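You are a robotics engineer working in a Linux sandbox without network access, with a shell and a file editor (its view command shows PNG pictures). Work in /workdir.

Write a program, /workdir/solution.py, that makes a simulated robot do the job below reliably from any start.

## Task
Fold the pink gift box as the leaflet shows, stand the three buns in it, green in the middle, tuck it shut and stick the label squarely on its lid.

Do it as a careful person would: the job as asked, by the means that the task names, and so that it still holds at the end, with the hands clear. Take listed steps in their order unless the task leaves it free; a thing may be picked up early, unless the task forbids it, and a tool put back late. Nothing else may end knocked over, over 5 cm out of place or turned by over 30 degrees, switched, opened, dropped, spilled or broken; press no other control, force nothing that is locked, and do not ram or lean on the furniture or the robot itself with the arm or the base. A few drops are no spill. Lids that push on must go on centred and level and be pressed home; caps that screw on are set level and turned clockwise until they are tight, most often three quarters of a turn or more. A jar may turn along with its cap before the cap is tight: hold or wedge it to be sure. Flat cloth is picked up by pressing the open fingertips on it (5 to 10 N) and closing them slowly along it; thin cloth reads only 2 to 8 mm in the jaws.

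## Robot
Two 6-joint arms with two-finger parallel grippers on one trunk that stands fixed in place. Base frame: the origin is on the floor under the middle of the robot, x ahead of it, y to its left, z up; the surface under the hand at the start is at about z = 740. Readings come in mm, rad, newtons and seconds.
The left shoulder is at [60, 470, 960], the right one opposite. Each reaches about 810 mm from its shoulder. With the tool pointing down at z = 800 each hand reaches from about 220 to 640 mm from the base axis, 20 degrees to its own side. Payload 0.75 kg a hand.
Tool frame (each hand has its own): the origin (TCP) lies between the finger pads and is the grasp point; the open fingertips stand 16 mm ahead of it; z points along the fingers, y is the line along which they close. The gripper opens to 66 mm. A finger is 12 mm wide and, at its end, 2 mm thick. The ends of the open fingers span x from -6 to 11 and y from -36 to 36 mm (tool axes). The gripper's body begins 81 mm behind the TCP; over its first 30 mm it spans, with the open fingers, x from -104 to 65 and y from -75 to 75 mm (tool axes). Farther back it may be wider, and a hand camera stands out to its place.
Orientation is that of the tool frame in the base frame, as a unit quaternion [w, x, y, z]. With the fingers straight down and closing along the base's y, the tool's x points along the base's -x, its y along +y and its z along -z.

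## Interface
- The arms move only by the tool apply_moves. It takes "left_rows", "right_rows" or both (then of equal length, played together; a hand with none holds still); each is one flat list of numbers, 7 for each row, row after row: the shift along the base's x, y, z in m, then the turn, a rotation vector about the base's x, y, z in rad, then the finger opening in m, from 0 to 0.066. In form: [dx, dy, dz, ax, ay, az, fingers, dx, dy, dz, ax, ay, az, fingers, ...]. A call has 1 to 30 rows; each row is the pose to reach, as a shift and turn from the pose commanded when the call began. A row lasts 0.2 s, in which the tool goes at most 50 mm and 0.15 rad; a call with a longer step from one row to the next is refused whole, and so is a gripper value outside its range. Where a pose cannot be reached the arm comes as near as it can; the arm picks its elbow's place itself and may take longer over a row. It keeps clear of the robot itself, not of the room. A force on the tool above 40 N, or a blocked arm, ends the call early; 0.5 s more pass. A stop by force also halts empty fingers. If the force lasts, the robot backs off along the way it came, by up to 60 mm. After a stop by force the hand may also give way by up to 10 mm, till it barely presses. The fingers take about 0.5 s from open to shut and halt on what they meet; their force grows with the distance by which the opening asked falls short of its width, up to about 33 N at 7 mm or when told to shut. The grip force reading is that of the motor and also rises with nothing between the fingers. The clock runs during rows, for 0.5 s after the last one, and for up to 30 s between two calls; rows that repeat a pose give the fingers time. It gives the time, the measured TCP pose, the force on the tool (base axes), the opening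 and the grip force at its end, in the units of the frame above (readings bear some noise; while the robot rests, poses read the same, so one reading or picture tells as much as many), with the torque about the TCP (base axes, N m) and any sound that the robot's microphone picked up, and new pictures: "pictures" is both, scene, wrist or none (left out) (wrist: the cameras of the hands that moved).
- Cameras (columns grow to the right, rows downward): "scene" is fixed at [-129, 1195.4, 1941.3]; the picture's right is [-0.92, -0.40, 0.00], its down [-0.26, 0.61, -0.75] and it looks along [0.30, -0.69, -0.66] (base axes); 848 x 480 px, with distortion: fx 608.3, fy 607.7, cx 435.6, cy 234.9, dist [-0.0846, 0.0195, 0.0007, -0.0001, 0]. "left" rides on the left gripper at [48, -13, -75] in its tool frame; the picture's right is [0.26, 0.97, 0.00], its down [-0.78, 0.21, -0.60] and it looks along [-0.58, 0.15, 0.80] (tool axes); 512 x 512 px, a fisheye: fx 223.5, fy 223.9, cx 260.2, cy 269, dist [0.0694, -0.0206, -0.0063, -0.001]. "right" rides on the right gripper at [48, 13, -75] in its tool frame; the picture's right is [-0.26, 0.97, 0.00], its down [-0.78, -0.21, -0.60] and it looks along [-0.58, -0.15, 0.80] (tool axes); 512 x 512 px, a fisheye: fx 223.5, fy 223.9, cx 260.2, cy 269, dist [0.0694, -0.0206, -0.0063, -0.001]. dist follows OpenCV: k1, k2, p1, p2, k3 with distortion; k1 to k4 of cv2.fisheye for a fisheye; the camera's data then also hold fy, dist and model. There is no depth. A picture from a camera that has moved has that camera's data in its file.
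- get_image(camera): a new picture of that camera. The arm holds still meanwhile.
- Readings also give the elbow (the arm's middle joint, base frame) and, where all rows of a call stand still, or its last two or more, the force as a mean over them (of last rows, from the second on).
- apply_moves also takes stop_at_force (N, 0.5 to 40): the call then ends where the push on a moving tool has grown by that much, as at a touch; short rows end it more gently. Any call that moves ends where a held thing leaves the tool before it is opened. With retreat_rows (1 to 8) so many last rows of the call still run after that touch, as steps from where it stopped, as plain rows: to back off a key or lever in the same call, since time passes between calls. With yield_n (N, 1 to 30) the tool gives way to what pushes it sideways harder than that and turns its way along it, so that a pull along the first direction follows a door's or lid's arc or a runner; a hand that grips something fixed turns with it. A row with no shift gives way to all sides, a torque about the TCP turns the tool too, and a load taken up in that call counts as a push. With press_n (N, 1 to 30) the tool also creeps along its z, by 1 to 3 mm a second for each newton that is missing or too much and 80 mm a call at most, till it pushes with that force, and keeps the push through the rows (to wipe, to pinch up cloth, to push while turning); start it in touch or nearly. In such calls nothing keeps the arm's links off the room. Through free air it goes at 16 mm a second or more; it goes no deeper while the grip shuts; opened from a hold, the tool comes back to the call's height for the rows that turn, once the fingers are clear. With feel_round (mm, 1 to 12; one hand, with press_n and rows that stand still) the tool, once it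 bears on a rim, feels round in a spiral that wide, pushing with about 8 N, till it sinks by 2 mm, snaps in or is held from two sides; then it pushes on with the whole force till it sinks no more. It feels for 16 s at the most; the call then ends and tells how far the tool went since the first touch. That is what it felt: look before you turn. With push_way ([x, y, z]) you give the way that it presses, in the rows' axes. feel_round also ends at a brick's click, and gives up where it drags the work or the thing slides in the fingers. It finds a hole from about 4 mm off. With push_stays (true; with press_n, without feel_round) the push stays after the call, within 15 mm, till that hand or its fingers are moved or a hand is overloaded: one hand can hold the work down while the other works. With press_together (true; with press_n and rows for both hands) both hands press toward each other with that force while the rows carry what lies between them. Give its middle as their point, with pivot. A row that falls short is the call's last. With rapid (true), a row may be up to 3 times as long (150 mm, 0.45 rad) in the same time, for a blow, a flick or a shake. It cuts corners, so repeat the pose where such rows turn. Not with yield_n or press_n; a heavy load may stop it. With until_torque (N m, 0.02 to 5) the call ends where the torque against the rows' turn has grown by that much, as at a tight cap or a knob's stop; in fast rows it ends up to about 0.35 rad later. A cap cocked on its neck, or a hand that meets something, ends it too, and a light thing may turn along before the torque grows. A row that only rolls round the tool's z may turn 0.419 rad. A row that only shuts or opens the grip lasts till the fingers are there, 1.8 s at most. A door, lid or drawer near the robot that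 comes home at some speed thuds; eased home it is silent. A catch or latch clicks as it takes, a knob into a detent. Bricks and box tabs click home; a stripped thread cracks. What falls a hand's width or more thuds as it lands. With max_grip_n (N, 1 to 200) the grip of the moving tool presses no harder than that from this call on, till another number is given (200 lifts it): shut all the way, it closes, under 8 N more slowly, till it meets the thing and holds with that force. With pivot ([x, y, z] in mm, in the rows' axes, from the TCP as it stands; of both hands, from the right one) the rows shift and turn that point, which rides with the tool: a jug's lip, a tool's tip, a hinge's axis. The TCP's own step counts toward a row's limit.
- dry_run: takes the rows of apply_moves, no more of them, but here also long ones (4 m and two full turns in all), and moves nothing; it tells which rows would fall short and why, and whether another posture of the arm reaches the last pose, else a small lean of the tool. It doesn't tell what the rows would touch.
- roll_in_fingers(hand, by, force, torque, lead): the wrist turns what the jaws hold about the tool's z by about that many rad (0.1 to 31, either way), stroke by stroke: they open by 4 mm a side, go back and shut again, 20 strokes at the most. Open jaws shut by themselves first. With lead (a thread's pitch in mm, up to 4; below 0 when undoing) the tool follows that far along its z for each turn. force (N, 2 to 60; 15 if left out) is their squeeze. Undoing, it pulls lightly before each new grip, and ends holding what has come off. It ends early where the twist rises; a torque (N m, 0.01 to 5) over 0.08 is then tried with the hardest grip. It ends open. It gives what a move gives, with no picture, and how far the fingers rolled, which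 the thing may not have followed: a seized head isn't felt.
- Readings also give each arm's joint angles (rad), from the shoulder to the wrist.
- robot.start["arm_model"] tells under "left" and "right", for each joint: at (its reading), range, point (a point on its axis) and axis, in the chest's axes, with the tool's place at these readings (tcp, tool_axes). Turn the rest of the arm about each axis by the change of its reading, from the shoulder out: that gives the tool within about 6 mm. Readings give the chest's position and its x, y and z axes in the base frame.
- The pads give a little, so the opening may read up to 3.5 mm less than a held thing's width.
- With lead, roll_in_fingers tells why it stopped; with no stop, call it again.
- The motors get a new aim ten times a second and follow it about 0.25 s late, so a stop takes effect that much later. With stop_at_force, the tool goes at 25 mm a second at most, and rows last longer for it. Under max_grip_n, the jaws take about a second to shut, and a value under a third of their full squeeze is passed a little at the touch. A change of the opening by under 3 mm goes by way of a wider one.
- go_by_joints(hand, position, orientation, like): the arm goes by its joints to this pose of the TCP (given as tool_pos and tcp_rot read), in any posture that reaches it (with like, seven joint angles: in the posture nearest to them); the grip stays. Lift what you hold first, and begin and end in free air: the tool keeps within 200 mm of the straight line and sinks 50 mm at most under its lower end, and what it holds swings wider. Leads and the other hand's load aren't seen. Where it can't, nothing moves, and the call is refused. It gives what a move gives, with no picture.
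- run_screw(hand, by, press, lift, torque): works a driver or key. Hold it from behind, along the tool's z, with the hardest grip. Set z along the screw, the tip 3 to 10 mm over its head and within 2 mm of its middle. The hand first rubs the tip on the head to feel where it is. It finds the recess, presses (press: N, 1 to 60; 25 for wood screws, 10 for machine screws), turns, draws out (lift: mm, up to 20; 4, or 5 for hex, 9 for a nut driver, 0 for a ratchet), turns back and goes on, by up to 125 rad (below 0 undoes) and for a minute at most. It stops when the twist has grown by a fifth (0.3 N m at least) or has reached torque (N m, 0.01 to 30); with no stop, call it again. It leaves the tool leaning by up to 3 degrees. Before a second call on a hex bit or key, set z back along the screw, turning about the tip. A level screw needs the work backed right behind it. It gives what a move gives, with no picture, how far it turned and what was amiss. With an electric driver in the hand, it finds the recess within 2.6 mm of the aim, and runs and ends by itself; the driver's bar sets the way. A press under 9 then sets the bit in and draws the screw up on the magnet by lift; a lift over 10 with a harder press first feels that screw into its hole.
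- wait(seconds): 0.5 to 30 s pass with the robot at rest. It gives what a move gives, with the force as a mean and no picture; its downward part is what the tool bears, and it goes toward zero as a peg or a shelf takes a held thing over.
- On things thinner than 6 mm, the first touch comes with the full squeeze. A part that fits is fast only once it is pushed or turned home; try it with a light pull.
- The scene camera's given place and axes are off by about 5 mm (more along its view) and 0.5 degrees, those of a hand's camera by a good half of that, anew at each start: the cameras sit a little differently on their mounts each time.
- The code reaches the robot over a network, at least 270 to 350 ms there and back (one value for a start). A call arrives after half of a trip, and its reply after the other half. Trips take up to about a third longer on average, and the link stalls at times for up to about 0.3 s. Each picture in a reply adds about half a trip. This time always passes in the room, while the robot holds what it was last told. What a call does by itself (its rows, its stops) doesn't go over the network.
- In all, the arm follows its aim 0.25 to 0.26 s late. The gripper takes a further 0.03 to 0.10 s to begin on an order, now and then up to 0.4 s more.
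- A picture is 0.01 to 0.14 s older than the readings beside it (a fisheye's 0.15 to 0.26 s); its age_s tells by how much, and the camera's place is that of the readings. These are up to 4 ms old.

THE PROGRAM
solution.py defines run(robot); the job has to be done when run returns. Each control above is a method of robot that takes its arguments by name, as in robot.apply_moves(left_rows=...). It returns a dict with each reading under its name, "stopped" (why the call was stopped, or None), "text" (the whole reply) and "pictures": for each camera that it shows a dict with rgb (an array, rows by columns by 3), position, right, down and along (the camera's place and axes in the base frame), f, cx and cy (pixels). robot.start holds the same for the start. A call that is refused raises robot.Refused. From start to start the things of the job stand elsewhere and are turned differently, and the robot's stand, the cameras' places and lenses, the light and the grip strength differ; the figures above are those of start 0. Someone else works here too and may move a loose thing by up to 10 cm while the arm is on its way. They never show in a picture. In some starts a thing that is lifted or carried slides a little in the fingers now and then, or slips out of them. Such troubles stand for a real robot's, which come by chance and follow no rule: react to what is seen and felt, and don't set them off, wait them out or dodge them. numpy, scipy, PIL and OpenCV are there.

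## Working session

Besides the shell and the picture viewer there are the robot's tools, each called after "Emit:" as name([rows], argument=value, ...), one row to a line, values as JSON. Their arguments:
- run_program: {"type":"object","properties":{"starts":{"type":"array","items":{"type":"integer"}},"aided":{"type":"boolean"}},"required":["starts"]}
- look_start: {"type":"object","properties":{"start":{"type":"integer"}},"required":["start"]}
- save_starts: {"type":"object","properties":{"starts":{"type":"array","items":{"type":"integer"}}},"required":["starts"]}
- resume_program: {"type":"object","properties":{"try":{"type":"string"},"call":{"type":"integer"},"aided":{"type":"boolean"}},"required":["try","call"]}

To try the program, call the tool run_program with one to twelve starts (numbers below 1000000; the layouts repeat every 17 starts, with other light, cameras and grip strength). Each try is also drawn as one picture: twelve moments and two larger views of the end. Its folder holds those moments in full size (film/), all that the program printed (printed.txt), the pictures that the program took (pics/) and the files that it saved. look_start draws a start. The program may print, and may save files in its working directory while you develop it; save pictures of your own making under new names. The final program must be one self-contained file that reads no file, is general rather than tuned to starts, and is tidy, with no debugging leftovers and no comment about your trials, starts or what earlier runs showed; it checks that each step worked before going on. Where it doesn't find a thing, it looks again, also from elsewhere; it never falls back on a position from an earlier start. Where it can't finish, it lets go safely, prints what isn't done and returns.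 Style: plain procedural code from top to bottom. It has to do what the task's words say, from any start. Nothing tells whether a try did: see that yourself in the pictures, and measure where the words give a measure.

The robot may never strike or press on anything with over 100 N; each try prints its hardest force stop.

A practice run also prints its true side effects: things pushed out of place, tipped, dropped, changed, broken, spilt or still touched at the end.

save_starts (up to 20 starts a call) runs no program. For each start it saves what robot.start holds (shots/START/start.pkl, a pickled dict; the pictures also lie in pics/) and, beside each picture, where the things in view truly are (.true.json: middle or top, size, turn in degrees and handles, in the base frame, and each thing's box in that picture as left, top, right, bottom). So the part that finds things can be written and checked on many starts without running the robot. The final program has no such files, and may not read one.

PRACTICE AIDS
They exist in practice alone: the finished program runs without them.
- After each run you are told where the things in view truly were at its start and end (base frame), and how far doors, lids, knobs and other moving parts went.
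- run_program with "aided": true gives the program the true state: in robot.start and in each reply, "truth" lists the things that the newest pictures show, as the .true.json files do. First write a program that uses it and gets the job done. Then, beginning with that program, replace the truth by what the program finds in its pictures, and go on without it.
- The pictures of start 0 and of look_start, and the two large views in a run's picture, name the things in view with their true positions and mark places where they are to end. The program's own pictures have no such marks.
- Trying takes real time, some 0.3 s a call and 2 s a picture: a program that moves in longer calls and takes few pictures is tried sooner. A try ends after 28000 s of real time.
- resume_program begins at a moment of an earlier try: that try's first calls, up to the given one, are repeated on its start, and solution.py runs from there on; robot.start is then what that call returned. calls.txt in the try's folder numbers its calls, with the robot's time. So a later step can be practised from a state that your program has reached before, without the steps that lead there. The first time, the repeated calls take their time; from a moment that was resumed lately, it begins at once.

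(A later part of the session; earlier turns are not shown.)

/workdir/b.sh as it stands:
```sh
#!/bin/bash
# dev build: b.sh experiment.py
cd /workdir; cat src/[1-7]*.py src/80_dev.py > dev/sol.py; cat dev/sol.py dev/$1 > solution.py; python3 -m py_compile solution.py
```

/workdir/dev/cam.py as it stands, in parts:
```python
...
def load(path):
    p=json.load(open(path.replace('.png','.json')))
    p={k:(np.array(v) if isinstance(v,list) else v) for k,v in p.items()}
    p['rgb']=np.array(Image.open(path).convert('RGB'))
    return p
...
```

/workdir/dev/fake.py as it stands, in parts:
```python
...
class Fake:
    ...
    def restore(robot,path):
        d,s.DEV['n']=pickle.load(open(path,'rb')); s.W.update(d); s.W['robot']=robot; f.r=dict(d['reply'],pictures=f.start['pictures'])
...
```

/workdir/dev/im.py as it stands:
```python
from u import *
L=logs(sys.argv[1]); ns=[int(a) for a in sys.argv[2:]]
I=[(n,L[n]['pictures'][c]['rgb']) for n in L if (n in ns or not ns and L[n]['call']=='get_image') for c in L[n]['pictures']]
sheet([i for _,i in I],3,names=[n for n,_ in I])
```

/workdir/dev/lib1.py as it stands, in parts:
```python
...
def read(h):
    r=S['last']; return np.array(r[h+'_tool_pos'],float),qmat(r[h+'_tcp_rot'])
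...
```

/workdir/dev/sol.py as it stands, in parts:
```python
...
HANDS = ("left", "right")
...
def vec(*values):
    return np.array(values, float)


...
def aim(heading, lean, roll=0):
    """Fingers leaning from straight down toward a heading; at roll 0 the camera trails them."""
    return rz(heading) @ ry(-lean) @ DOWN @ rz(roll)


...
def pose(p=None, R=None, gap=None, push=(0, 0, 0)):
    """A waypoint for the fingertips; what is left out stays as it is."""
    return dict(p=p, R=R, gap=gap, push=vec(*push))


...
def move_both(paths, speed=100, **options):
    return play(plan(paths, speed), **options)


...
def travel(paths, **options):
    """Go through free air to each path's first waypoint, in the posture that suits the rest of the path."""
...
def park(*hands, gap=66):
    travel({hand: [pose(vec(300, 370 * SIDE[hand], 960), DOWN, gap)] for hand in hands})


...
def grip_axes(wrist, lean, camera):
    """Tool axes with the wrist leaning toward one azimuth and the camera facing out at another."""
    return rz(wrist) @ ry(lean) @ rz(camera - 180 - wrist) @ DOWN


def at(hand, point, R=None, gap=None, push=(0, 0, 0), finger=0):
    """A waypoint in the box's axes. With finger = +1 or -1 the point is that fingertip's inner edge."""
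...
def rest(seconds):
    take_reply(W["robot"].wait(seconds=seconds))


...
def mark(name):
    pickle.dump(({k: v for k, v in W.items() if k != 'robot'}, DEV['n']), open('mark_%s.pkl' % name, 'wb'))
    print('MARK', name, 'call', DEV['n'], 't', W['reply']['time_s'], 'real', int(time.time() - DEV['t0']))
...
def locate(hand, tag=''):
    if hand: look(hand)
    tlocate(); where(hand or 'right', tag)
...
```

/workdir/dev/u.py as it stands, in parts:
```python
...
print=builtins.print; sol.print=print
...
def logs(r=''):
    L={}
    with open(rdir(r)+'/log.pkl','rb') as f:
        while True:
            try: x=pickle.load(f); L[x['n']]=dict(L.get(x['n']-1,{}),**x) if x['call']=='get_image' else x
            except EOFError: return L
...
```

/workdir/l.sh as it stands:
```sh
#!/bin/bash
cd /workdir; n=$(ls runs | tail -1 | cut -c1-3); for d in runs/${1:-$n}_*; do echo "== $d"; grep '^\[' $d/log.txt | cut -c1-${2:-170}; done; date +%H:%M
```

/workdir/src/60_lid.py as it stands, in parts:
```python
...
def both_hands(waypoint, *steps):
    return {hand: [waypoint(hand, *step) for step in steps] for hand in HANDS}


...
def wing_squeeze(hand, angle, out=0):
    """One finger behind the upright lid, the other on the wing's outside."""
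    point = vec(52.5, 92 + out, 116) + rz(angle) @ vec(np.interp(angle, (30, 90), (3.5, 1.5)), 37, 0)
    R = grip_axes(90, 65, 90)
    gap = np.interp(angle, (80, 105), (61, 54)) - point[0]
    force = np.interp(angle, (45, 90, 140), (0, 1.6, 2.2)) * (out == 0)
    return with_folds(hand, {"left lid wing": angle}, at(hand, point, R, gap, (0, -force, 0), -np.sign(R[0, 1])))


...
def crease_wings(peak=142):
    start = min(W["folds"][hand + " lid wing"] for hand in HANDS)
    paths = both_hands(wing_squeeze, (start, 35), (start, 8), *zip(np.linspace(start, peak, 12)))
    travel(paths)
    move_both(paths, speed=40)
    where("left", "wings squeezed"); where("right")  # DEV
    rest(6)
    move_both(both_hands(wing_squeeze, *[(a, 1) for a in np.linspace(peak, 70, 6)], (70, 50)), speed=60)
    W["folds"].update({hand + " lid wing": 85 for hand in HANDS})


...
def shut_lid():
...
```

View /workdir/runs/046_start2/film.png

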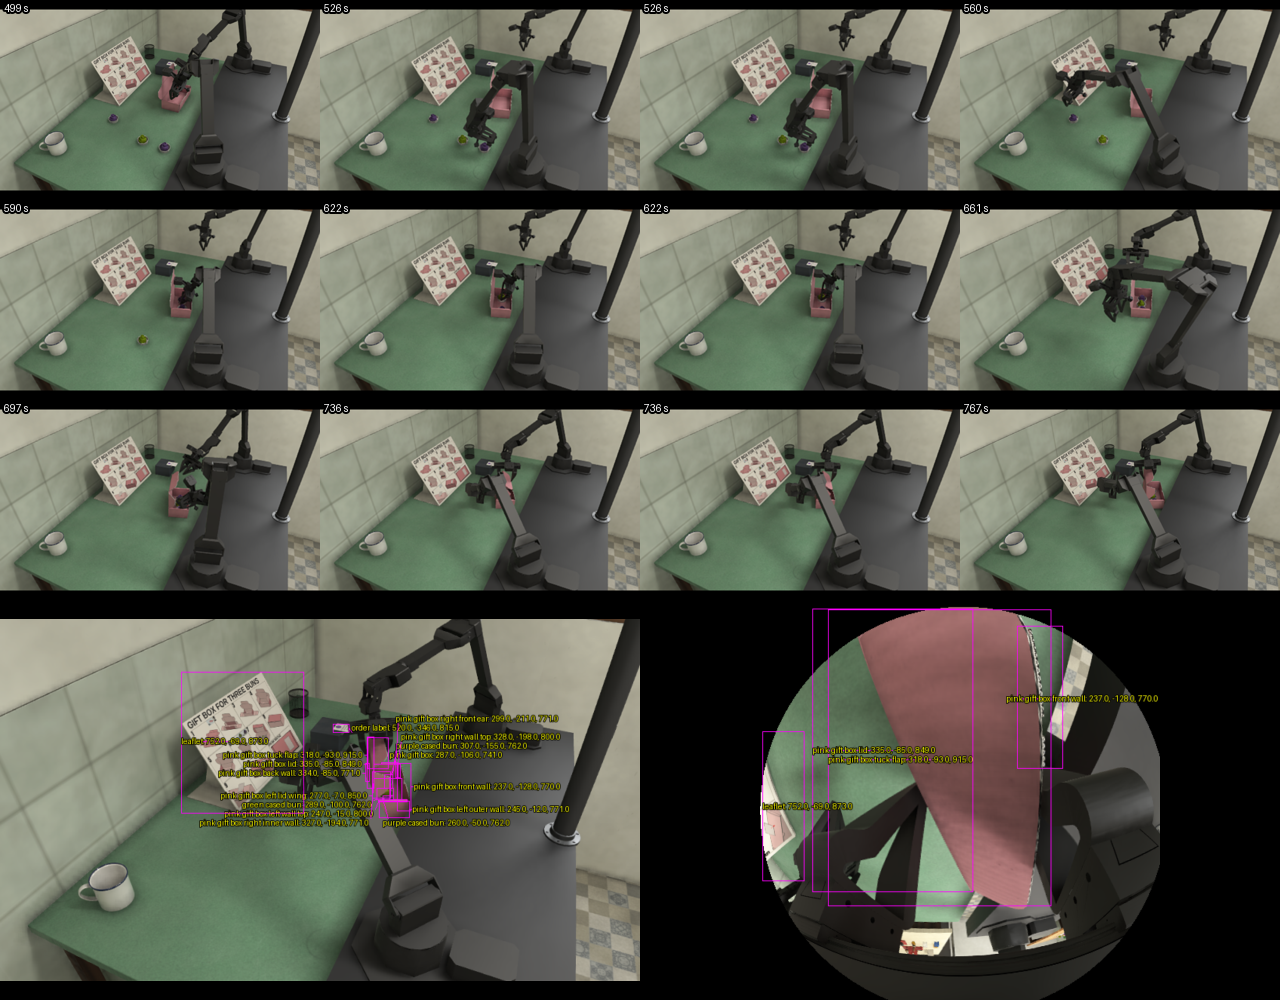

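```bash
cd /workdir/dev && cat u.py; python3 - <<'E'
from u import *
L=logs('046')
for n in range(262,282):
    x=L[n]; print(n,x['call'],list(x.get('pictures',{})),x['left_finger_gap'],x['right_finger_gap'],x['left_grip_force'],x['right_grip_force'],x['stopped'], [ (t['centre'],t['yaw']) for t in x.get('truth',[]) if t['name']=='pink gift box'])
E
python3 im.py 046 263 268 279
```

```text
import pickle, glob, sys
from PIL import Image, ImageDraw
from sol import *
import sol, builtins
print=builtins.print; sol.print=print
def rdir(r): return r if '/' in str(r) else sorted(glob.glob('/workdir/runs/%s*'%r))[-1]
def logs(r=''):
    L={}
    with open(rdir(r)+'/log.pkl','rb') as f:
        while True:
            try: x=pickle.load(f); L[x['n']]=dict(L.get(x['n']-1,{}),**x) if x['call']=='get_image' else x
            except EOFError: return L
def usemark(r,name): W.update(pickle.load(open(rdir(r)+'/mark_%s.pkl'%name,'rb'))[0])
def sheet(ims,cols=3,path='/workdir/pics/a.png',size=None,names=None):
    ims=[i if isinstance(i,Image.Image) else Image.fromarray(np.ascontiguousarray(i)) for i in ims]
    if size: ims=[i.resize((size,int(size*i.height/i.width)),Image.BICUBIC) for i in ims]
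    w=max(i.width for i in ims); h=max(i.height for i in ims); cols=min(cols,len(ims))
    S=Image.new('RGB',(w*cols,h*((len(ims)+cols-1)//cols)))
    for k,i in enumerate(ims):
        S.paste(i,(w*(k%cols),h*(k//cols)))
        if names: ImageDraw.Draw(S).text((w*(k%cols)+3,h*(k//cols)+2),str(names[k]),fill=(255,255,0))
    S.save(path)
262 apply_moves [] 29.9 29.9 0.0 0.0 None [([335.0, 1.0, 741.0], -74.0)]
263 get_image ['left'] 29.9 29.9 0.0 0.0 None [([335.0, 1.0, 741.0], -74.0)]
264 apply_moves [] 33.8 34.0 0.0 0.0 None [([335.0, 1.0, 741.0], -74.0)]
265 apply_moves [] 26.0 25.8 1.2 0.9 None [([332.0, -4.0, 741.0], -75.0)]
266 wait [] 25.5 25.5 1.0 0.1 None [([331.0, -5.0, 741.0], -75.0)]
267 apply_moves [] 43.0 47.4 0.0 14.8 None [([354.0, -83.0, 741.0], -65.0)]
268 get_image ['left'] 43.0 47.4 0.0 14.8 None [([354.0, -83.0, 741.0], -65.0)]
269 apply_moves [] 0.0 47.4 18.0 14.5 None [([354.0, -84.0, 742.0], -65.0)]
270 apply_moves [] 0.0 47.4 17.7 14.7 None [([354.0, -84.0, 742.0], -65.0)]
271 apply_moves [] 0.0 60.5 17.6 0.1 None [([352.0, -80.0, 741.0], -63.0)]
272 apply_moves [] 0.0 58.4 17.4 1.3 None [([340.0, -85.0, 741.0], -65.0)]
273 apply_moves [] 0.0 52.2 18.3 0.2 stopped in row 7 (right hand): the held thing left the tool; the commanded pose is now the measured one [([327.0, -90.0, 742.0], -67.0)]
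274 apply_moves [] 0.0 49.5 17.2 0.7 None [([324.0, -91.0, 741.0], -66.0)]
275 apply_moves [] 0.0 46.2 17.8 2.1 None [([320.0, -92.0, 741.0], -66.0)]
276 apply_moves [] 0.0 45.1 17.7 0.0 None [([289.0, -104.0, 743.0], -65.0)]
277 wait [] 0.0 45.1 17.2 0.1 None [([289.0, -104.0, 743.0], -65.0)]
278 apply_moves [] 0.0 44.6 17.2 0.1 None [([287.0, -106.0, 741.0], -66.0)]
279 get_image ['right'] 0.0 44.6 17.2 0.1 None [([287.0, -106.0, 741.0], -66.0)]
280 wait [] 0.0 44.9 17.5 0.7 None [([287.0, -106.0, 741.0], -66.0)]
281 get_image ['right'] 0.0 44.9 17.5 0.7 None [([287.0, -106.0, 741.0], -66.0)]
```

View /workdir/pics/a.png

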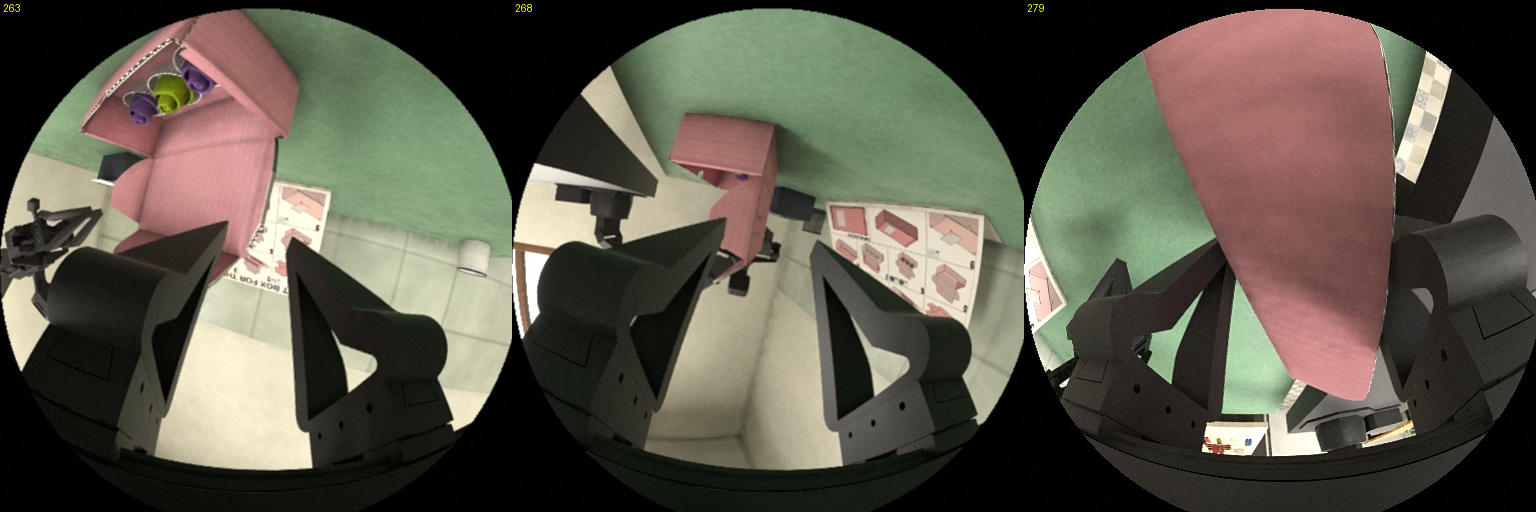

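```bash
cd /workdir && python3 - <<'E'
p='src/60_lid.py'; s=open(p).read()
s=s.replace('''    move_both(both_hands(wing_squeeze, *[(a, 1) for a in np.linspace(peak, 70, 6)], (70, 50)), speed=60)
''','''    R = grip_axes(90, 65, 90)
    move_both({hand: [wing_squeeze(hand, a, 1) for a in np.linspace(peak, 100, 4)]
               + [at(hand, (27, y, 116), R, 66) for y in (100, 160)] for hand in HANDS}, speed=60)
''')
open(p,'w').write(s)
E
cat > dev/e22.py <<'E'
def dev(robot):
    restore(robot,'/workdir/runs/046_start2/mark_bent.pkl')
    crease_wings(); locate('left'); mark('wings')
    shut_lid(); locate('right'); rest(10); locate('right'); mark('shut')
E
./b.sh e22.py && python3 dev/fake.py 2
```

```text
  265 crease_wings:4<dev:2 17 rows: l L -1 (16 f+); r L -1 (16 f-)
  267 crease_wings:8<dev:2 11 rows: l L -1 (0 f+); l LLW -1 (0 f+); r L -1 (0 f-); r RLW -1 (0 f-)
  270 shut_lid:5<dev:3 3 rows: l BW -0 (2 f+); l L 1 (2 f+)
  272 shut_lid:7<dev:3 17 rows: l BW 1 (0 f+); l L 2 (11 f+); hands 17 (2 rail/f-)
  273 shut_lid:10<dev:3 7 rows: l BW 1 (1 f+); l L 2 (1 f+)
  274 shut_lid:10<dev:3 4 rows: l BW 1 (0 f+); l L 2 (0 f+)
  275 shut_lid:14<dev:3 9 rows: l BW 1 (1 f+); l L 2 (1 f+)
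  277 shut_lid:18<dev:3 9 rows: l BW 1 (1 f+); l L 2 (1 f+)
fake ok 280 calls 61 s [333.    1.4  16.1]
```

Emit:
resume_program(try="046_start2", call=263, aided=true)

```text
start 2: the program ran to its end; ended at 765 s after 18 calls; force stops 0; side effects: none; picture: runs/047_start2/film.png
truly, at the start (base frame, mm): pink gift box middle [359.0, -28.0, 741.0], turned -58.0 degrees; purple cased bun middle [282.0, 341.0, 759.0], turned -115.0 degrees; green cased bun middle [399.0, 339.0, 759.0], turned -72.0 degrees; purple cased bun middle [620.0, 261.0, 759.0], turned -20.0 degrees; order label middle [520.0, -346.0, 815.0], turned -87.0 degrees; pink gift box left back ear middle [361.0, 118.0, 741.0], turned to 0.0 degrees (shut 90.0, open 0.0); pink gift box left lid wing middle [434.0, 153.0, 741.0], turned to 0.0 degrees (shut 90.0, open 0.0); pink gift box left inner wall middle [254.0, 138.0, 741.0], turned to -0.0 degrees (shut 90.0, open 0.0); pink gift box left wall top middle [271.0, 112.0, 741.0], turned to -0.0 degrees (shut 90.0, open 0.0); pink gift box left outer wall middle [288.0, 84.0, 741.0], turned to -0.0 degrees (shut 90.0, open 0.0); pink gift box front wall middle [291.0, -70.0, 741.0], turned to 0.0 degrees (shut 90.0, open 0.0); pink gift box left front ear middle [227.0, 34.0, 741.0], turned to -0.0 degrees (shut 90.0, open 0.0); pink gift box right front ear middle [357.0, -174.0, 741.0], turned to -0.0 degrees (shut 90.0, open 0.0); pink gift box back wall middle [427.0, 15.0, 741.0], turned to -0.0 degrees (shut 90.0, open 0.0); pink gift box right outer wall middle [429.0, -140.0, 741.0], turned to -0.0 degrees (shut 90.0, open 0.0); pink gift box lid middle [494.0, 57.0, 741.0], turned to -0.0 degrees (shut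 90.0, open 0.0)
truly, at the end (base frame, mm): pink gift box middle [326.0, -3.0, 741.0], turned -75.0 degrees; purple cased bun middle [337.0, -53.0, 762.0], turned -2.0 degrees; green cased bun middle [325.0, 1.0, 762.0], turned -66.0 degrees; order label middle [520.0, -346.0, 815.0], turned -87.0 degrees; pink gift box back wall middle [375.0, 11.0, 771.0], turned to 91.3 degrees (shut 90.0, open 0.0); pink gift box lid middle [327.0, -3.0, 797.0], turned to 91.3 degrees (shut 90.0, open 0.0); pink gift box tuck flap middle [279.0, -16.0, 769.0], turned to 88.0 degrees (shut 90.0, open 0.0); pink gift box front wall middle [274.0, -17.0, 770.0], turned to 83.4 degrees (shut 90.0, open 0.0); pink gift box left wall top middle [300.0, 94.0, 800.0], turned to 87.5 degrees (shut 90.0, open 0.0); pink gift box right wall top middle [353.0, -99.0, 800.0], turned to 88.9 degrees (shut 90.0, open 0.0); pink gift box left lid wing middle [303.0, 86.0, 776.0], turned to 88.9 degrees (shut 90.0, open 0.0); pink gift box left inner wall middle [301.0, 90.0, 772.0], turned to 91.8 degrees (shut 90.0, open 0.0); pink gift box right lid wing middle [352.0, -92.0, 776.0], turned to 88.9 degrees (shut 90.0, open 0.0); pink gift box left outer wall middle [299.0, 97.0, 771.0], turned to 89.5 degrees (shut 90.0, open 0.0); pink gift box left front ear middle [269.0, 85.0, 771.0], turned to 89.4 degrees (shut 90.0, open 0.0); pink gift box right inner wall middle [352.0, -96.0, 771.0], turned to 90.4 degrees (shut 90.0, open 0.0)
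truly, parts that move: pink gift box left back ear turns from 90 (shut) to 0 (open) degrees: 0 at the start, 0 to 89.5 on the way, 89.4 at the end; pink gift box left lid wing turns from 90 (shut) to 0 (open) degrees: 0 at the start, -1 to 146.7 on the way, 88.9 at the end; pink gift box left inner wall turns from 90 (shut) to 0 (open) degrees: -0 at the start, -0 to 91.8 on the way, 91.8 at the end; pink gift box left wall top turns from 90 (shut) to 0 (open) degrees: -0 at the start, -0 to 89.3 on the way, 87.5 at the end; pink gift box left outer wall turns from 90 (shut) to 0 (open) degrees: -0 at the start, -0 to 89.7 on the way, 89.5 at the end; pink gift box front wall turns from 90 (shut) to 0 (open) degrees: 0 at the start, 0 to 83.5 on the way, 83.4 at the end; pink gift box left front ear turns from 90 (shut) to 0 (open) degrees: -0 at the start, -0 to 89.4 on the way, 89.4 at the end; pink gift box right front ear turns from 90 (shut) to 0 (open) degrees: -0 at the start, -0 to 89.4 on the way, 89.4 at the end
```

```bash
cd /workdir && ./l.sh
```

```text
== runs/047_start2
[265] wings squeezed l miss -1.2 -1.5 1.1 F -1.5 4.8 2.2 g 23.7 | 330 -2 741 h15 t0 BW=89 LBE=89 LIW=92 LLW=147 LOW=90 LWT=88 RBE=89 RIW=90 RLW=148 RWT=89 TF=49
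[265]  r miss -3.5 -3.7 1.7 F -4.0 4.1 1.4 g 25.5 | 330 -2 741 h15 t0 
[268]  l miss 1.3 -2.5 0.5 F 1.9 -1.7 -2.4 g 65.5 | 335 0 741 h16 t0 FW=83 LFE=89 LLW=86 RFE=89 RLW=88
[268] MARK wings call 268 t 716.3 real 156
[272] lid down r miss -2.9 -0.4 1.2 F 5.1 -4.6 2.2 g 58.2 | 334 0 741 h16 t0 BW=91 LLW=88 L=50 TF=65
[273] tuck r miss -0.3 0.2 -1.2 F 0.5 -4.1 1.9 g 47.1 | 337 1 741 h16 t0 L=55 TF=106
[273]  l miss 1.1 -1.4 2.9 F 1.3 1.4 1.0 g 0.0 | 337 1 741 h16 t0 
[274] tuck r miss 4.4 0.9 4.2 F -2.4 1.0 7.0 g 46.0 | 336 1 741 h16 t0 L=59 TF=111
[274]  l miss 0.6 -1.8 3.2 F 1.5 2.2 0.4 g 0.0 | 336 1 741 h16 t0 
[275] apply_moves {'stopped': 'stopped in row 4 (right hand): the held thing left the tool; the commanded pose is now the measured one', 'stopped in row 4 (right hand)': 
[276] shut r miss -6.3 0.8 -4.0 F -2.7 0.7 4.9 g 44.4 | 326 -3 741 h15 t0 L=91 TF=88
[279]  r miss -2.8 1.2 -3.6 F 0.2 0.1 -2.1 g 44.4 | 326 -3 741 h15 t0 
[281]  r miss -1.3 0.6 0.6 F 1.0 -1.9 -1.2 g 44.4 | 326 -3 741 h15 t0 
[281] MARK shut call 281 t 764.7 real 195
[281] real 195
05:18
```

```bash
cd /workdir/dev && grep -h "275" ../runs/047_start2/log.txt | cut -c150-500; python3 im.py 047 268 279; cat ../src/20_see.py
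```

```text
row 4 (right hand)': 'the held thing left the tool; the commanded pose is now the measured one'}


# ---------------------------------------------------------------- cameras

def hand_camera(hand, q, cal=None):
    """True place and axes (right, down, along) of a hand's camera."""
    cal = W[hand]["cal"] if cal is None else cal
    p, R = tip_pose(hand, q, cal)
    place, axes = W[hand]["mount"]
    return p + R @ (place + cal[12:15]), R @ turn(cal[15:18] / 1000) @ axes


def given_camera(picture):
    axes = np.array([picture["right"], picture["down"], picture["along"]], float).T
    return vec(*picture["position"]), turn(turn_of(axes))


def note_cameras():
    start = W["robot"].start
    for hand in HANDS:
        p, R = tip(hand)
        place, axes = given_camera(start["pictures"][hand])
        W[hand]["mount"] = R.T @ (place - p), R.T @ axes
    W["scene"] = given_camera(start["pictures"]["scene"])


def view_of(camera, reply):
    """A picture with its camera's pose and the channels that the searches use."""
    view = dict(reply["pictures"][camera], camera=camera)
    view["joints"] = {hand: read_joints(reply, hand) for hand in HANDS}
    view["gaps"] = {hand: reply[hand + "_finger_gap"] for hand in HANDS}
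    view["at"], view["axes"] = W["scene"] if camera == "scene" else hand_camera(camera, view["joints"][camera])
    rgb = view["smooth"] = cv2.GaussianBlur(np.asarray(view["rgb"], np.float32), (0, 0), 0.6)
    view["pink"] = (rgb[..., 0] - rgb[..., 1]) / (rgb[..., 0] + rgb[..., 1] + 20)
    return view


def look(camera):
    reply = W["robot"].get_image(camera=camera)
    if "left_tool_pos" in reply:
        take_reply(reply)
    return view_of(camera, dict(W["reply"], pictures=reply["pictures"]))


def to_pixels(view, c):
    """Pixels of points given in the camera's axes."""
    d = view["dist"]
    if view["model"] == "fisheye":
        r = np.hypot(c[..., 0], c[..., 1]) + 1e-9
        t = np.arctan2(r, c[..., 2])
        t2 = np.minimum(t * t, 2.0)
        k = t * (1 + t2 * (d[0] + t2 * (d[1] + t2 * (d[2] + t2 * d[3])))) / r
        x, y = k * c[..., 0], k * c[..., 1]
    else:
        depth = np.maximum(c[..., 2], 1)
        a, b = c[..., 0] / depth, c[..., 1] / depth
        r2 = np.minimum(a * a + b * b, 1.5)
        k = 1 + r2 * (d[0] + r2 * (d[1] + r2 * d[4]))
        x = a * k + 2 * d[2] * a * b + d[3] * (r2 + 2 * a * a)
        y = b * k + d[2] * (r2 + 2 * b * b) + 2 * d[3] * a * b
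    return np.stack([view["f"] * x + view["cx"], view["fy"] * y + view["cy"]], -1)


def project(view, points):
    return to_pixels(view, (points - view["at"]) @ view["axes"])


def rays(view, pixels):
    """Directions in the base frame of the rays through pixels."""
    pixels = np.asarray(pixels, float).reshape(-1, 2)
    x, y = (pixels[:, 0] - view["cx"]) / view["f"], (pixels[:, 1] - view["cy"]) / view["fy"]
    d = vec(*view["dist"])
    if view["model"] == "fisheye":
        r, t = np.hypot(x, y) + 1e-9, np.linspace(0, 1.4, 500)
        t = np.interp(r, t * np.polyval(np.r_[d[::-1], 1], t * t), t)
        c = np.c_[np.sin(t) * x / r, np.sin(t) * y / r, np.cos(t)]
    else:
        c = unit(np.c_[cv2.undistortPoints(np.c_[x, y][:, None], np.eye(3), d)[:, 0], np.ones(len(x))])
    return c @ view["axes"].T


def on_level(view, pixels, z):
    way = rays(view, pixels)
    return view["at"] + way * ((z - view["at"][2]) / np.minimum(way[:, 2], -1e-3))[:, None]


def sample(image, pixels):
    """Values of an image at a two-dimensional array of pixels; zero outside it."""
    pixels = pixels.astype(np.float32)
    return cv2.remap(image, pixels[..., 0], pixels[..., 1], cv2.INTER_LINEAR)


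def level_grid(x0, x1, y0, y1, z, step):
    x, y = np.meshgrid(np.arange(x0, x1, step), np.arange(y0, y1, step), indexing="ij")
    return np.stack([x, y, np.full(x.shape, float(z))], -1)


def solve(residuals, x, scale=None, rounds=3, plain=0):
    """Gauss-Newton steps; all but the last `plain` residuals count less beyond `scale`."""
    for _ in range(rounds):
        r = residuals(x)
        J = np.array([(residuals(x + d) - r) / 0.01 for d in np.eye(len(x)) * 0.01]).T
        weight = np.ones(len(r)) if scale is None else 1 / (1 + (r / scale) ** 2)
        weight[len(r) - plain:] = 1
        information = J.T @ (J * weight[:, None]) + np.eye(len(x)) * 1e-9
        x = x - np.linalg.solve(information, J.T @ (r * weight))
    return x, residuals(x), information


# ---------------------------------------------------------------- the flat blank as a calibration target

# Box axes: x toward the lid, y to the left, origin on the table under the middle of the floor.
CARD = 2.9
HALF_OUTLINE = np.array([
    (-110, 10.5), (-110, 101), (-108, 101), (-106, 123), (-92, 147.7), (-58.5, 147.7), (-55, 144),
    (-53.3, 147), (-53.3, 162.2), (-49, 162.2), (-49, 168.5), (-46, 224.2), (-10, 224.2), (-9, 227), (0, 227),
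    (9, 227), (10, 224.2), (46, 224.2), (49, 168.5), (49, 162.2), (53.3, 162.2), (53.3, 147), (55, 144),
    (58.5, 147.7), (92, 147.7), (106, 123), (107, 111), (114, 104), (119.5, 112), (131, 125.5),
    (154.5, 141.3), (185, 141.3), (202.3, 93.2), (209, 93.2), (209, 87.8), (239, 87.8), (246, 86.5),
    (253, 82), (258, 75), (260, 66), (260, 0)], float)


def outline_samples():
    points, normals = [], []
    for a, b in zip(HALF_OUTLINE[:-1], HALF_OUTLINE[1:]):
        length, way = norm(b - a), unit(b - a)
        for t in np.arange(3, length - 2.9, 4) if length >= 10 else ():
            for s in (1, -1):
                points.append((a[0] + way[0] * t, s * (a[1] + way[1] * t), CARD))
                normals.append((-way[1], s * way[0], 0))
    return np.array(points), np.array(normals)


def box_frame(place):
    """Origin and axes for a place (x, y, heading in degrees)."""
    return vec(place[0], place[1], TABLE), rz(place[2])


def search_blank(view):
    """The place at which the blank's shape best covers the pink in a view."""
    step = 5
    pink = sample(view["pink"], project(view, level_grid(-100, 850, -550, 550, TABLE, step)))
    evidence = ((pink > 0.09).astype(np.float32) - (pink < -0.05))
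    outline = np.r_[HALF_OUTLINE, HALF_OUTLINE[::-1] * (1, -1)]
    best = (-np.inf, None)
    for heading in range(-72, 73, 3):
        shape = np.zeros((121, 121), np.float32)
        corners = (outline @ rz(heading)[:2, :2].T)[:, ::-1] / step + 60
        cv2.fillPoly(shape, [np.round(corners * 16).astype(np.int32)], 1.0, shift=4)
        shape = 2 * shape - cv2.dilate(shape, np.ones((9, 9)))
        _, score, _, (column, row) = cv2.minMaxLoc(cv2.matchTemplate(evidence, shape, cv2.TM_CCORR))
        if score > best[0]:
            best = (score, vec(-100 + (row + 60) * step, -550 + (column + 60) * step, heading))
    return best[1]


def peak(profiles, allowed):
    """Per row: the place (in samples, refined) and the height of the highest allowed value."""
    rows = np.arange(len(profiles))
    k = np.clip((profiles * allowed).argmax(1), 1, profiles.shape[1] - 2)
    before, top, after = profiles[rows, k - 1], profiles[rows, k], profiles[rows, k + 1]
    fine = np.clip(0.5 * (before - after) / np.minimum(before - 2 * top + after, -1e-6), -1, 1)
    return k + fine, top * allowed[rows, k]


def camera_over_blank(view, place):
    """The camera's pose in the blank's axes, from the blank's outline; None if that does not fit."""
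    points, normals = outline_samples()
    origin, B = box_frame(place)
    at, axes = B.T @ (view["at"] - origin), B.T @ view["axes"]
    red = view["smooth"][..., 0] - 0.5 * view["smooth"][..., 1]
    for reach in (24, 16, 10, 6, 4, 3):
        pixels = to_pixels(view, (points - at) @ axes)
        along = to_pixels(view, (points + np.cross(normals, UP) - at) @ axes) - pixels
        across = unit(np.c_[along[:, 1], -along[:, 0]])
        across *= np.sign(((to_pixels(view, (points + normals - at) @ axes) - pixels) * across).sum(1))[:, None]
        lines = pixels[:, None] + across[:, None] * np.arange(-reach - 3, reach + 3.1, 0.5)[:, None]
        pink, level = sample(view["pink"], lines), sample(red, lines)
        k, height = peak(level[:, 4:-8] - level[:, 8:-4], (pink[:, :-12] > 0.06) & (pink[:, 12:] < -0.04))
        good = height > 8
        if good.sum() < 90:
            return None
        found = (pixels + across * (k / 2 - reach)[:, None])[good]
        x, misses, information = solve(
            lambda x: ((to_pixels(view, (points[good] - at - x[:3]) @ (turn(x[3:] / 200) @ axes)) - found)
                       * across[good]).sum(1), np.zeros(6), max(0.5, reach / 6))
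        at, axes = at + x[:3], turn(x[3:] / 200) @ axes
    if np.median(np.abs(misses)) > 0.45:
        return None
    return at, axes, np.linalg.inv(information)


def fit_arms(sights, place):
    """Find both arms' errors and the blank's place from the cameras' poses over the blank."""
    spread = vec(20, 15, 15, 60, 40, 40, 5, 5, 5, 10, 10, 10, 3, 3, 3, 5, 5, 5)
    weights = [np.linalg.inv(np.linalg.cholesky(fit[2] + np.eye(6) * 0.3 ** 2)) for _, fit in sights]

    def residuals(x):
        origin, B = box_frame(x[36:])
        out = []
        for (view, (at, axes, _)), weight in zip(sights, weights):
            hand = view["camera"]
            p, R = hand_camera(hand, view["joints"][hand], x[:18] if hand == "left" else x[18:36])
            M = B.T @ R @ axes.T
            out.append(weight @ np.r_[B.T @ (p - origin) - at, 100 * (M - M.T)[[2, 0, 1], [1, 2, 0]]])
        return np.concatenate(out + [x[:36] / np.tile(spread, 2)])

    x, misses, _ = solve(residuals, np.r_[W["left"]["cal"], W["right"]["cal"], place], rounds=2)
    x, misses, _ = solve(residuals, x, scale=3, rounds=2, plain=36)
    W["left"]["cal"], W["right"]["cal"] = x[:18], x[18:36]
    return x[36:], norm(misses[:-36].reshape(-1, 6))


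def park(*hands, gap=66):
    travel({hand: [pose(vec(300, 370 * SIDE[hand], 960), DOWN, gap)] for hand in hands})


def calibrate():
    """Look at the blank from several postures; this tells the arms' errors and the blank's place."""
    place = search_blank(view_of("scene", W["robot"].start))
    postures = [((370, 170, 950), 70, 10, 0), ((430, 170, 900), 130, 30, -20), ((270, 160, 900), 20, 35, 10),
                ((330, 130, 860), 60, 35, 80), ((420, 150, 880), 95, 25, 160), ((330, 150, 870), 60, 20, -90),
                ((400, 130, 860), 60, 0, -20)]
    sights = []
    for (x, y, z), heading, lean, roll in postures:
        reply = travel({hand: [pose(vec(x, SIDE[hand] * y, z), aim(-SIDE[hand] * heading, lean, SIDE[hand] * roll), 66)]
                        for hand in HANDS}, hold=2, pictures="wrist")
        for hand in HANDS:
            view = view_of(hand, reply)
            fit = camera_over_blank(view, place) or camera_over_blank(view, search_blank(view))
            if fit:
                sights.append((view, fit))
        place, misses = fit_arms(sights, place)
    print("calibration", len(sights), place, np.round(misses, 1), W["left"]["cal"].round(1), W["right"]["cal"].round(1))  # DEV
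    W["place"] = place
```

View /workdir/pics/a.png

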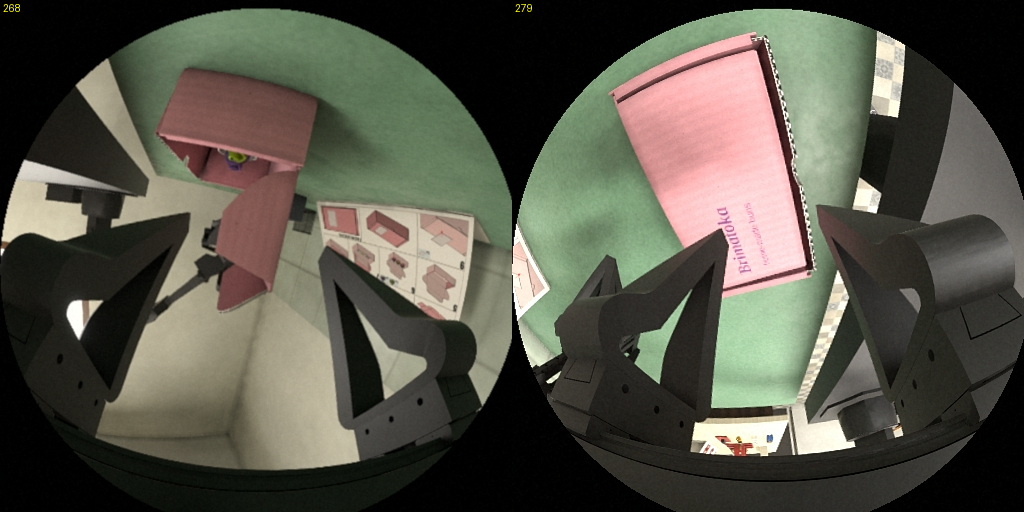

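```bash
cd /workdir; python3 - <<'E'
from PIL import Image
im=Image.open('runs/047_start2/film.png'); w,h=im.size
im.crop((0,600,w,h)).save('pics/a.png')
import json
for t in json.load(open('shots/2/pics/000_scene.true.json')) if isinstance(json.load(open('shots/2/pics/000_scene.true.json')),list) else json.load(open('shots/2/pics/000_scene.true.json')).get('things'):
    if 'gift' not in t['name']: print(t)
E
ls pics
```

```text
{'name': 'purple cased bun', 'centre': [282.0, 341.0, 759.0], 'size': [56.0, 53.0, 39.0], 'yaw': -115.0, 'tilt': 0, 'foot_top_z': [740.0, 779.0], 'box': [421, 352, 451, 381]}
{'name': 'green cased bun', 'centre': [399.0, 339.0, 759.0], 'size': [56.0, 53.0, 39.0], 'yaw': -72.0, 'tilt': 0, 'foot_top_z': [740.0, 779.0], 'box': [364, 332, 393, 361]}
{'name': 'purple cased bun', 'centre': [620.0, 261.0, 759.0], 'size': [56.0, 53.0, 39.0], 'yaw': -20.0, 'tilt': 0, 'foot_top_z': [740.0, 779.0], 'box': [287, 277, 314, 302]}
{'name': 'order label', 'centre': [520.0, -346.0, 815.0], 'size': [50.0, 70.0, 0.0], 'yaw': -87.0, 'tilt': 0, 'foot_top_z': [815.0, 816.0], 'box': [443, 139, 471, 151]}
a.png
blank.png
leaf.png
scenes_a.png
scenes_b.png
```

View /workdir/pics/a.png

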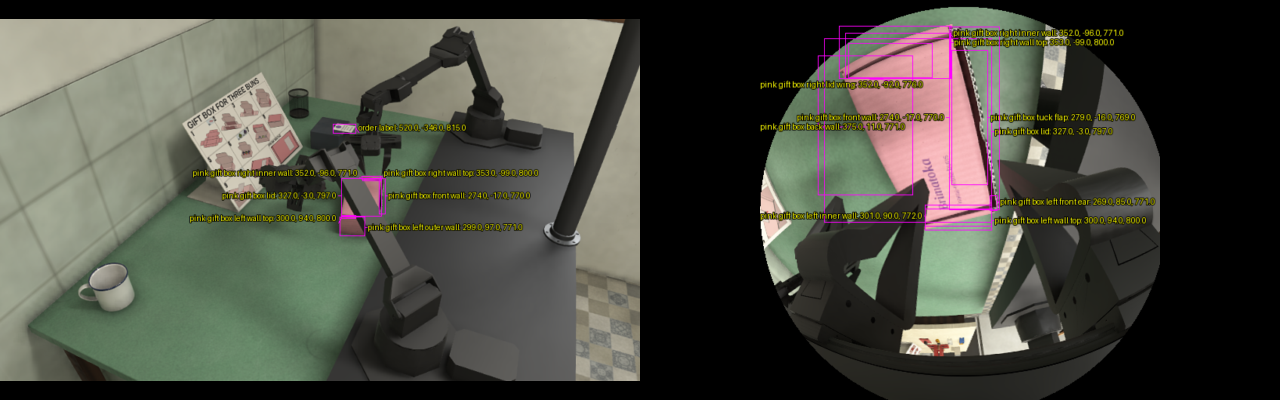

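```bash
cd /workdir && cat > dev/e23.py <<'E'
def dev(robot):
    restore(robot,'/workdir/runs/047_start2/mark_shut.pkl')
    park('left','right')
    for p,R in (((490,-346,880),aim(0,15,0)),((450,-346,830),aim(0,50,0)),((490,-280,830),aim(-80,55,0)),((470,-346,850),aim(0,40,180)),((455,-346,815),aim(0,60,180)),((470,-310,800),aim(-50,60,90))):
        try: travel({'right':[pose(vec(*p),R,66)]},hold=2,pictures='wrist')
        except Trouble as e: print(e)
    mark('looked')
E
./b.sh e23.py && python3 dev/fake.py 2; cat /tmp/fake/log.txt | tail -5; cat dev/fake.py
```

```text
  286 travel:15<dev:4 32 rows: r feeder -2 (8 f-)
  290 travel:15<dev:4 62 rows: r feeder -43 (61 cam)
  293 travel:15<dev:4 15 rows: r feeder -49 (4 cam)
fake ok 293 calls 51 s [324.   -2.6  15.6]
[293] MARK looked call 293 t 51.6 real 3
[293] real 3
"""Kinematic stand-in for checking rows, reach and clearances offline."""
import sys, importlib.util, pickle, numpy as np, os, geom
spec=importlib.util.spec_from_file_location('s','/workdir/solution.py'); s=importlib.util.module_from_spec(spec); spec.loader.exec_module(s)
PP={k:geom.panel_points(v[3]) for k,v in s.PANELS.items()}
class Fake:
    class Refused(Exception): pass
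    def __init__(f,start=9):
        f.start=pickle.load(open(f'/workdir/shots/{start}/start.pkl','rb')); f.r=dict(f.start); f.t=0; f.rows=[]
    def get_image(f,camera): return f.r
    def wait(f,seconds): f.t+=seconds; return f.r
    def apply_moves(f,**k):
        r=dict(f.r)
        for h in s.HANDS:
            if h+'_rows' not in k: continue
            A=np.array(k[h+'_rows']).reshape(-1,7); B=np.r_[np.zeros((1,7)),A]
            for a,b in zip(B[:-1],B[1:]):
                assert s.norm(b[:3]-a[:3])<=0.05 and s.norm(s.turn_of(s.turn(b[3:6])@s.turn(a[3:6]).T))<=0.15,(h,a,b)
            q=s.W[h]['goal']; p,R=s.chain(h,q)[:2]; x,y,z,w=s.Rotation.from_matrix(R).as_quat()
            r[h+'_tool_pos']=p; r[h+'_tcp_rot']=[w,x,y,z]; r[h+'_joint angles']=np.insert(q,2,0); r[h+'_finger_gap']=max(A[-1,6]*1000,2)
        f.t+=len(A)*0.2+0.85; r['time_s']=f.t; f.r=r; return r
TRACE=[]; real_play=s.play; real_plan=s.plan; ROWF={}
def plan(paths,speed,begins=None):
    if begins: return real_plan(paths,speed,begins)
    T=real_plan(paths,speed); ROWF.clear()
    for h,path in paths.items():
        k0=0; f0=s.DEV.get('lastf',{}).get(h,{})
        for k,pt in enumerate(path):
            k1=len(real_plan({g:p[:k+1] for g,p in paths.items()},speed)[h]); f=pt.get('folds',{})
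            for i in range(k0,k1): ROWF[id(T[h][i][0])]={a:v+(f0.get(a,v)-v)*(1-(i+1-k0)/(k1-k0)) for a,v in f.items()}
            k0=k1; f0=f
        s.DEV.setdefault('lastf',{})[h]=f0; s.DEV.setdefault('pinch',{})[h]=set(f0) in ({'back wall'},{'front wall'})
        if s.DEV['pinch'][h] and path[-1]['gap']==0: s.DEV['after']=f0
    return T
s.plan=plan
def play(tracks,hold=0,**o):
    W=s.W; worst={}
    def note(k,v,lim,row):
        if v<lim and v<worst.get(k,(1e9,))[0]: worst[k]=(v,row)
    n=max(len(t) for t in tracks.values())
    for i in range(n):
        pts={}
        if 'place' in W and 'folds' in W:
            o_,B=s.box_frame(W['place']); folds=dict(W['folds'])
            for h in tracks:
                if tracks[h]: folds.update(ROWF.get(id(tracks[h][min(i,len(tracks[h])-1)][0]),{}))
            for k in PP:
                t,R=s.panel_frame(k,folds); P=o_+(t+PP[k]@R.T)@B.T
                if P[:,2].max()>745 and not any(m in k for m in s.DEV.get('moving',())): pts[k]=P
        st={h:(tracks[h][min(i,len(tracks[h])-1)][:2] if tracks.get(h) else (W[h]['goal'],W[h]['gap'])) for h in s.HANDS}
        po={h:(*s.tip_pose(h,st[h][0]),st[h][1]) for h in s.HANDS}; cl={h:geom.cloud(*po[h]) for h in s.HANDS}
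        TRACE.append((s.DEV['n']+1,po,pts,W.get('place')))
        for k,c in cl['left'].items():
            d,k2=geom.clear(*po['right'],c); note('hands',d,20,'%d %s/%s'%(i,k,k2))
        for h in tracks:
            q=st[h][0]; note(h[0]+' q4',abs(q[4])*100,-1 if sys._getframe(1).f_code.co_name=='travel' else 22,i); note(h[0]+' q2',q[2]*100,55,i); note(h[0]+' lim',100*min((q-s.Q_LOW).min(),(s.Q_HIGH-q).min()),12,i)
            for k,c in cl[h].items():
                note(h[0]+' table',c[:,2].min()-740,-1.5 if k[0]=='f' else 8,'%d %s'%(i,k))
                note(h[0]+' plate',np.maximum(c[:,0]-185,c[:,2]-838).min(),12,'%d %s'%(i,k))
                note(h[0]+' feeder',np.maximum(np.maximum(c[:,1]+258,c[:,2]-816),260-c[:,0]).min(),8,'%d %s'%(i,k))
                note(h[0]+' leaflet',np.maximum((630+(c[:,2]-740)*0.45-c[:,0])*.9,np.abs(c[:,1]-60)-215).min(),10,'%d %s'%(i,k))
        for h in s.HANDS:
            for k,P in pts.items():
                if h not in tracks and not any(ROWF.values()): continue
                d,k2=geom.clear(*po[h],P)
                if k2[0]=='f' and 0<=st[h][1]<25 and s.DEV.get('pinch',{}).get(h): continue
                note(h[0]+' '+s.short(k),d-1.45,-2.6 if k2[0]=='f' and any(k.endswith(m) for m in s.DEV.get('lastf',{}).get(h,{})) else 3,'%d %s'%(i,k2))
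    if worst:
        fr=sys._getframe(1); names=[]
        while fr and fr.f_code.co_name!='run': 
            if fr.f_code.co_name not in ('move','move_both'): names.append('%s:%d'%(fr.f_code.co_name,fr.f_lineno-fr.f_code.co_firstlineno))
            fr=fr.f_back
        print(' ',s.DEV['n']+1,'<'.join(names[:2]),n,'rows:','; '.join('%s %.0f (%s)'%(k,*v) for k,v in worst.items()))
    W.get('folds',{}).update(s.DEV.pop('after',{}))
    return real_play(tracks,hold,**o)
s.play=play
if __name__=='__main__':
    os.makedirs('/tmp/fake',exist_ok=True); os.chdir('/tmp/fake'); os.system('rm -f log.*')
    s.camera_over_blank=lambda *a:None; s.fit_arms=lambda a,p:(p,[]); sb=s.search_blank; s.search_blank=lambda v: sb(v) if v['camera']=='scene' else None
    f=Fake(int(sys.argv[1]) if len(sys.argv)>1 else 9)
    def restore(robot,path):
        d,s.DEV['n']=pickle.load(open(path,'rb')); s.W.update(d); s.W['robot']=robot; f.r=dict(d['reply'],pictures=f.start['pictures'])
    s.restore=restore; s.DEV['fake']=True
    s.run(f); print('fake ok',s.DEV['n'],'calls',int(f.t),'s',s.W.get('place'))
    pickle.dump((TRACE,{k:v for k,v in s.W.items() if k not in ('robot','reply')}),open('/tmp/fake/trace.pkl','wb'))
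```

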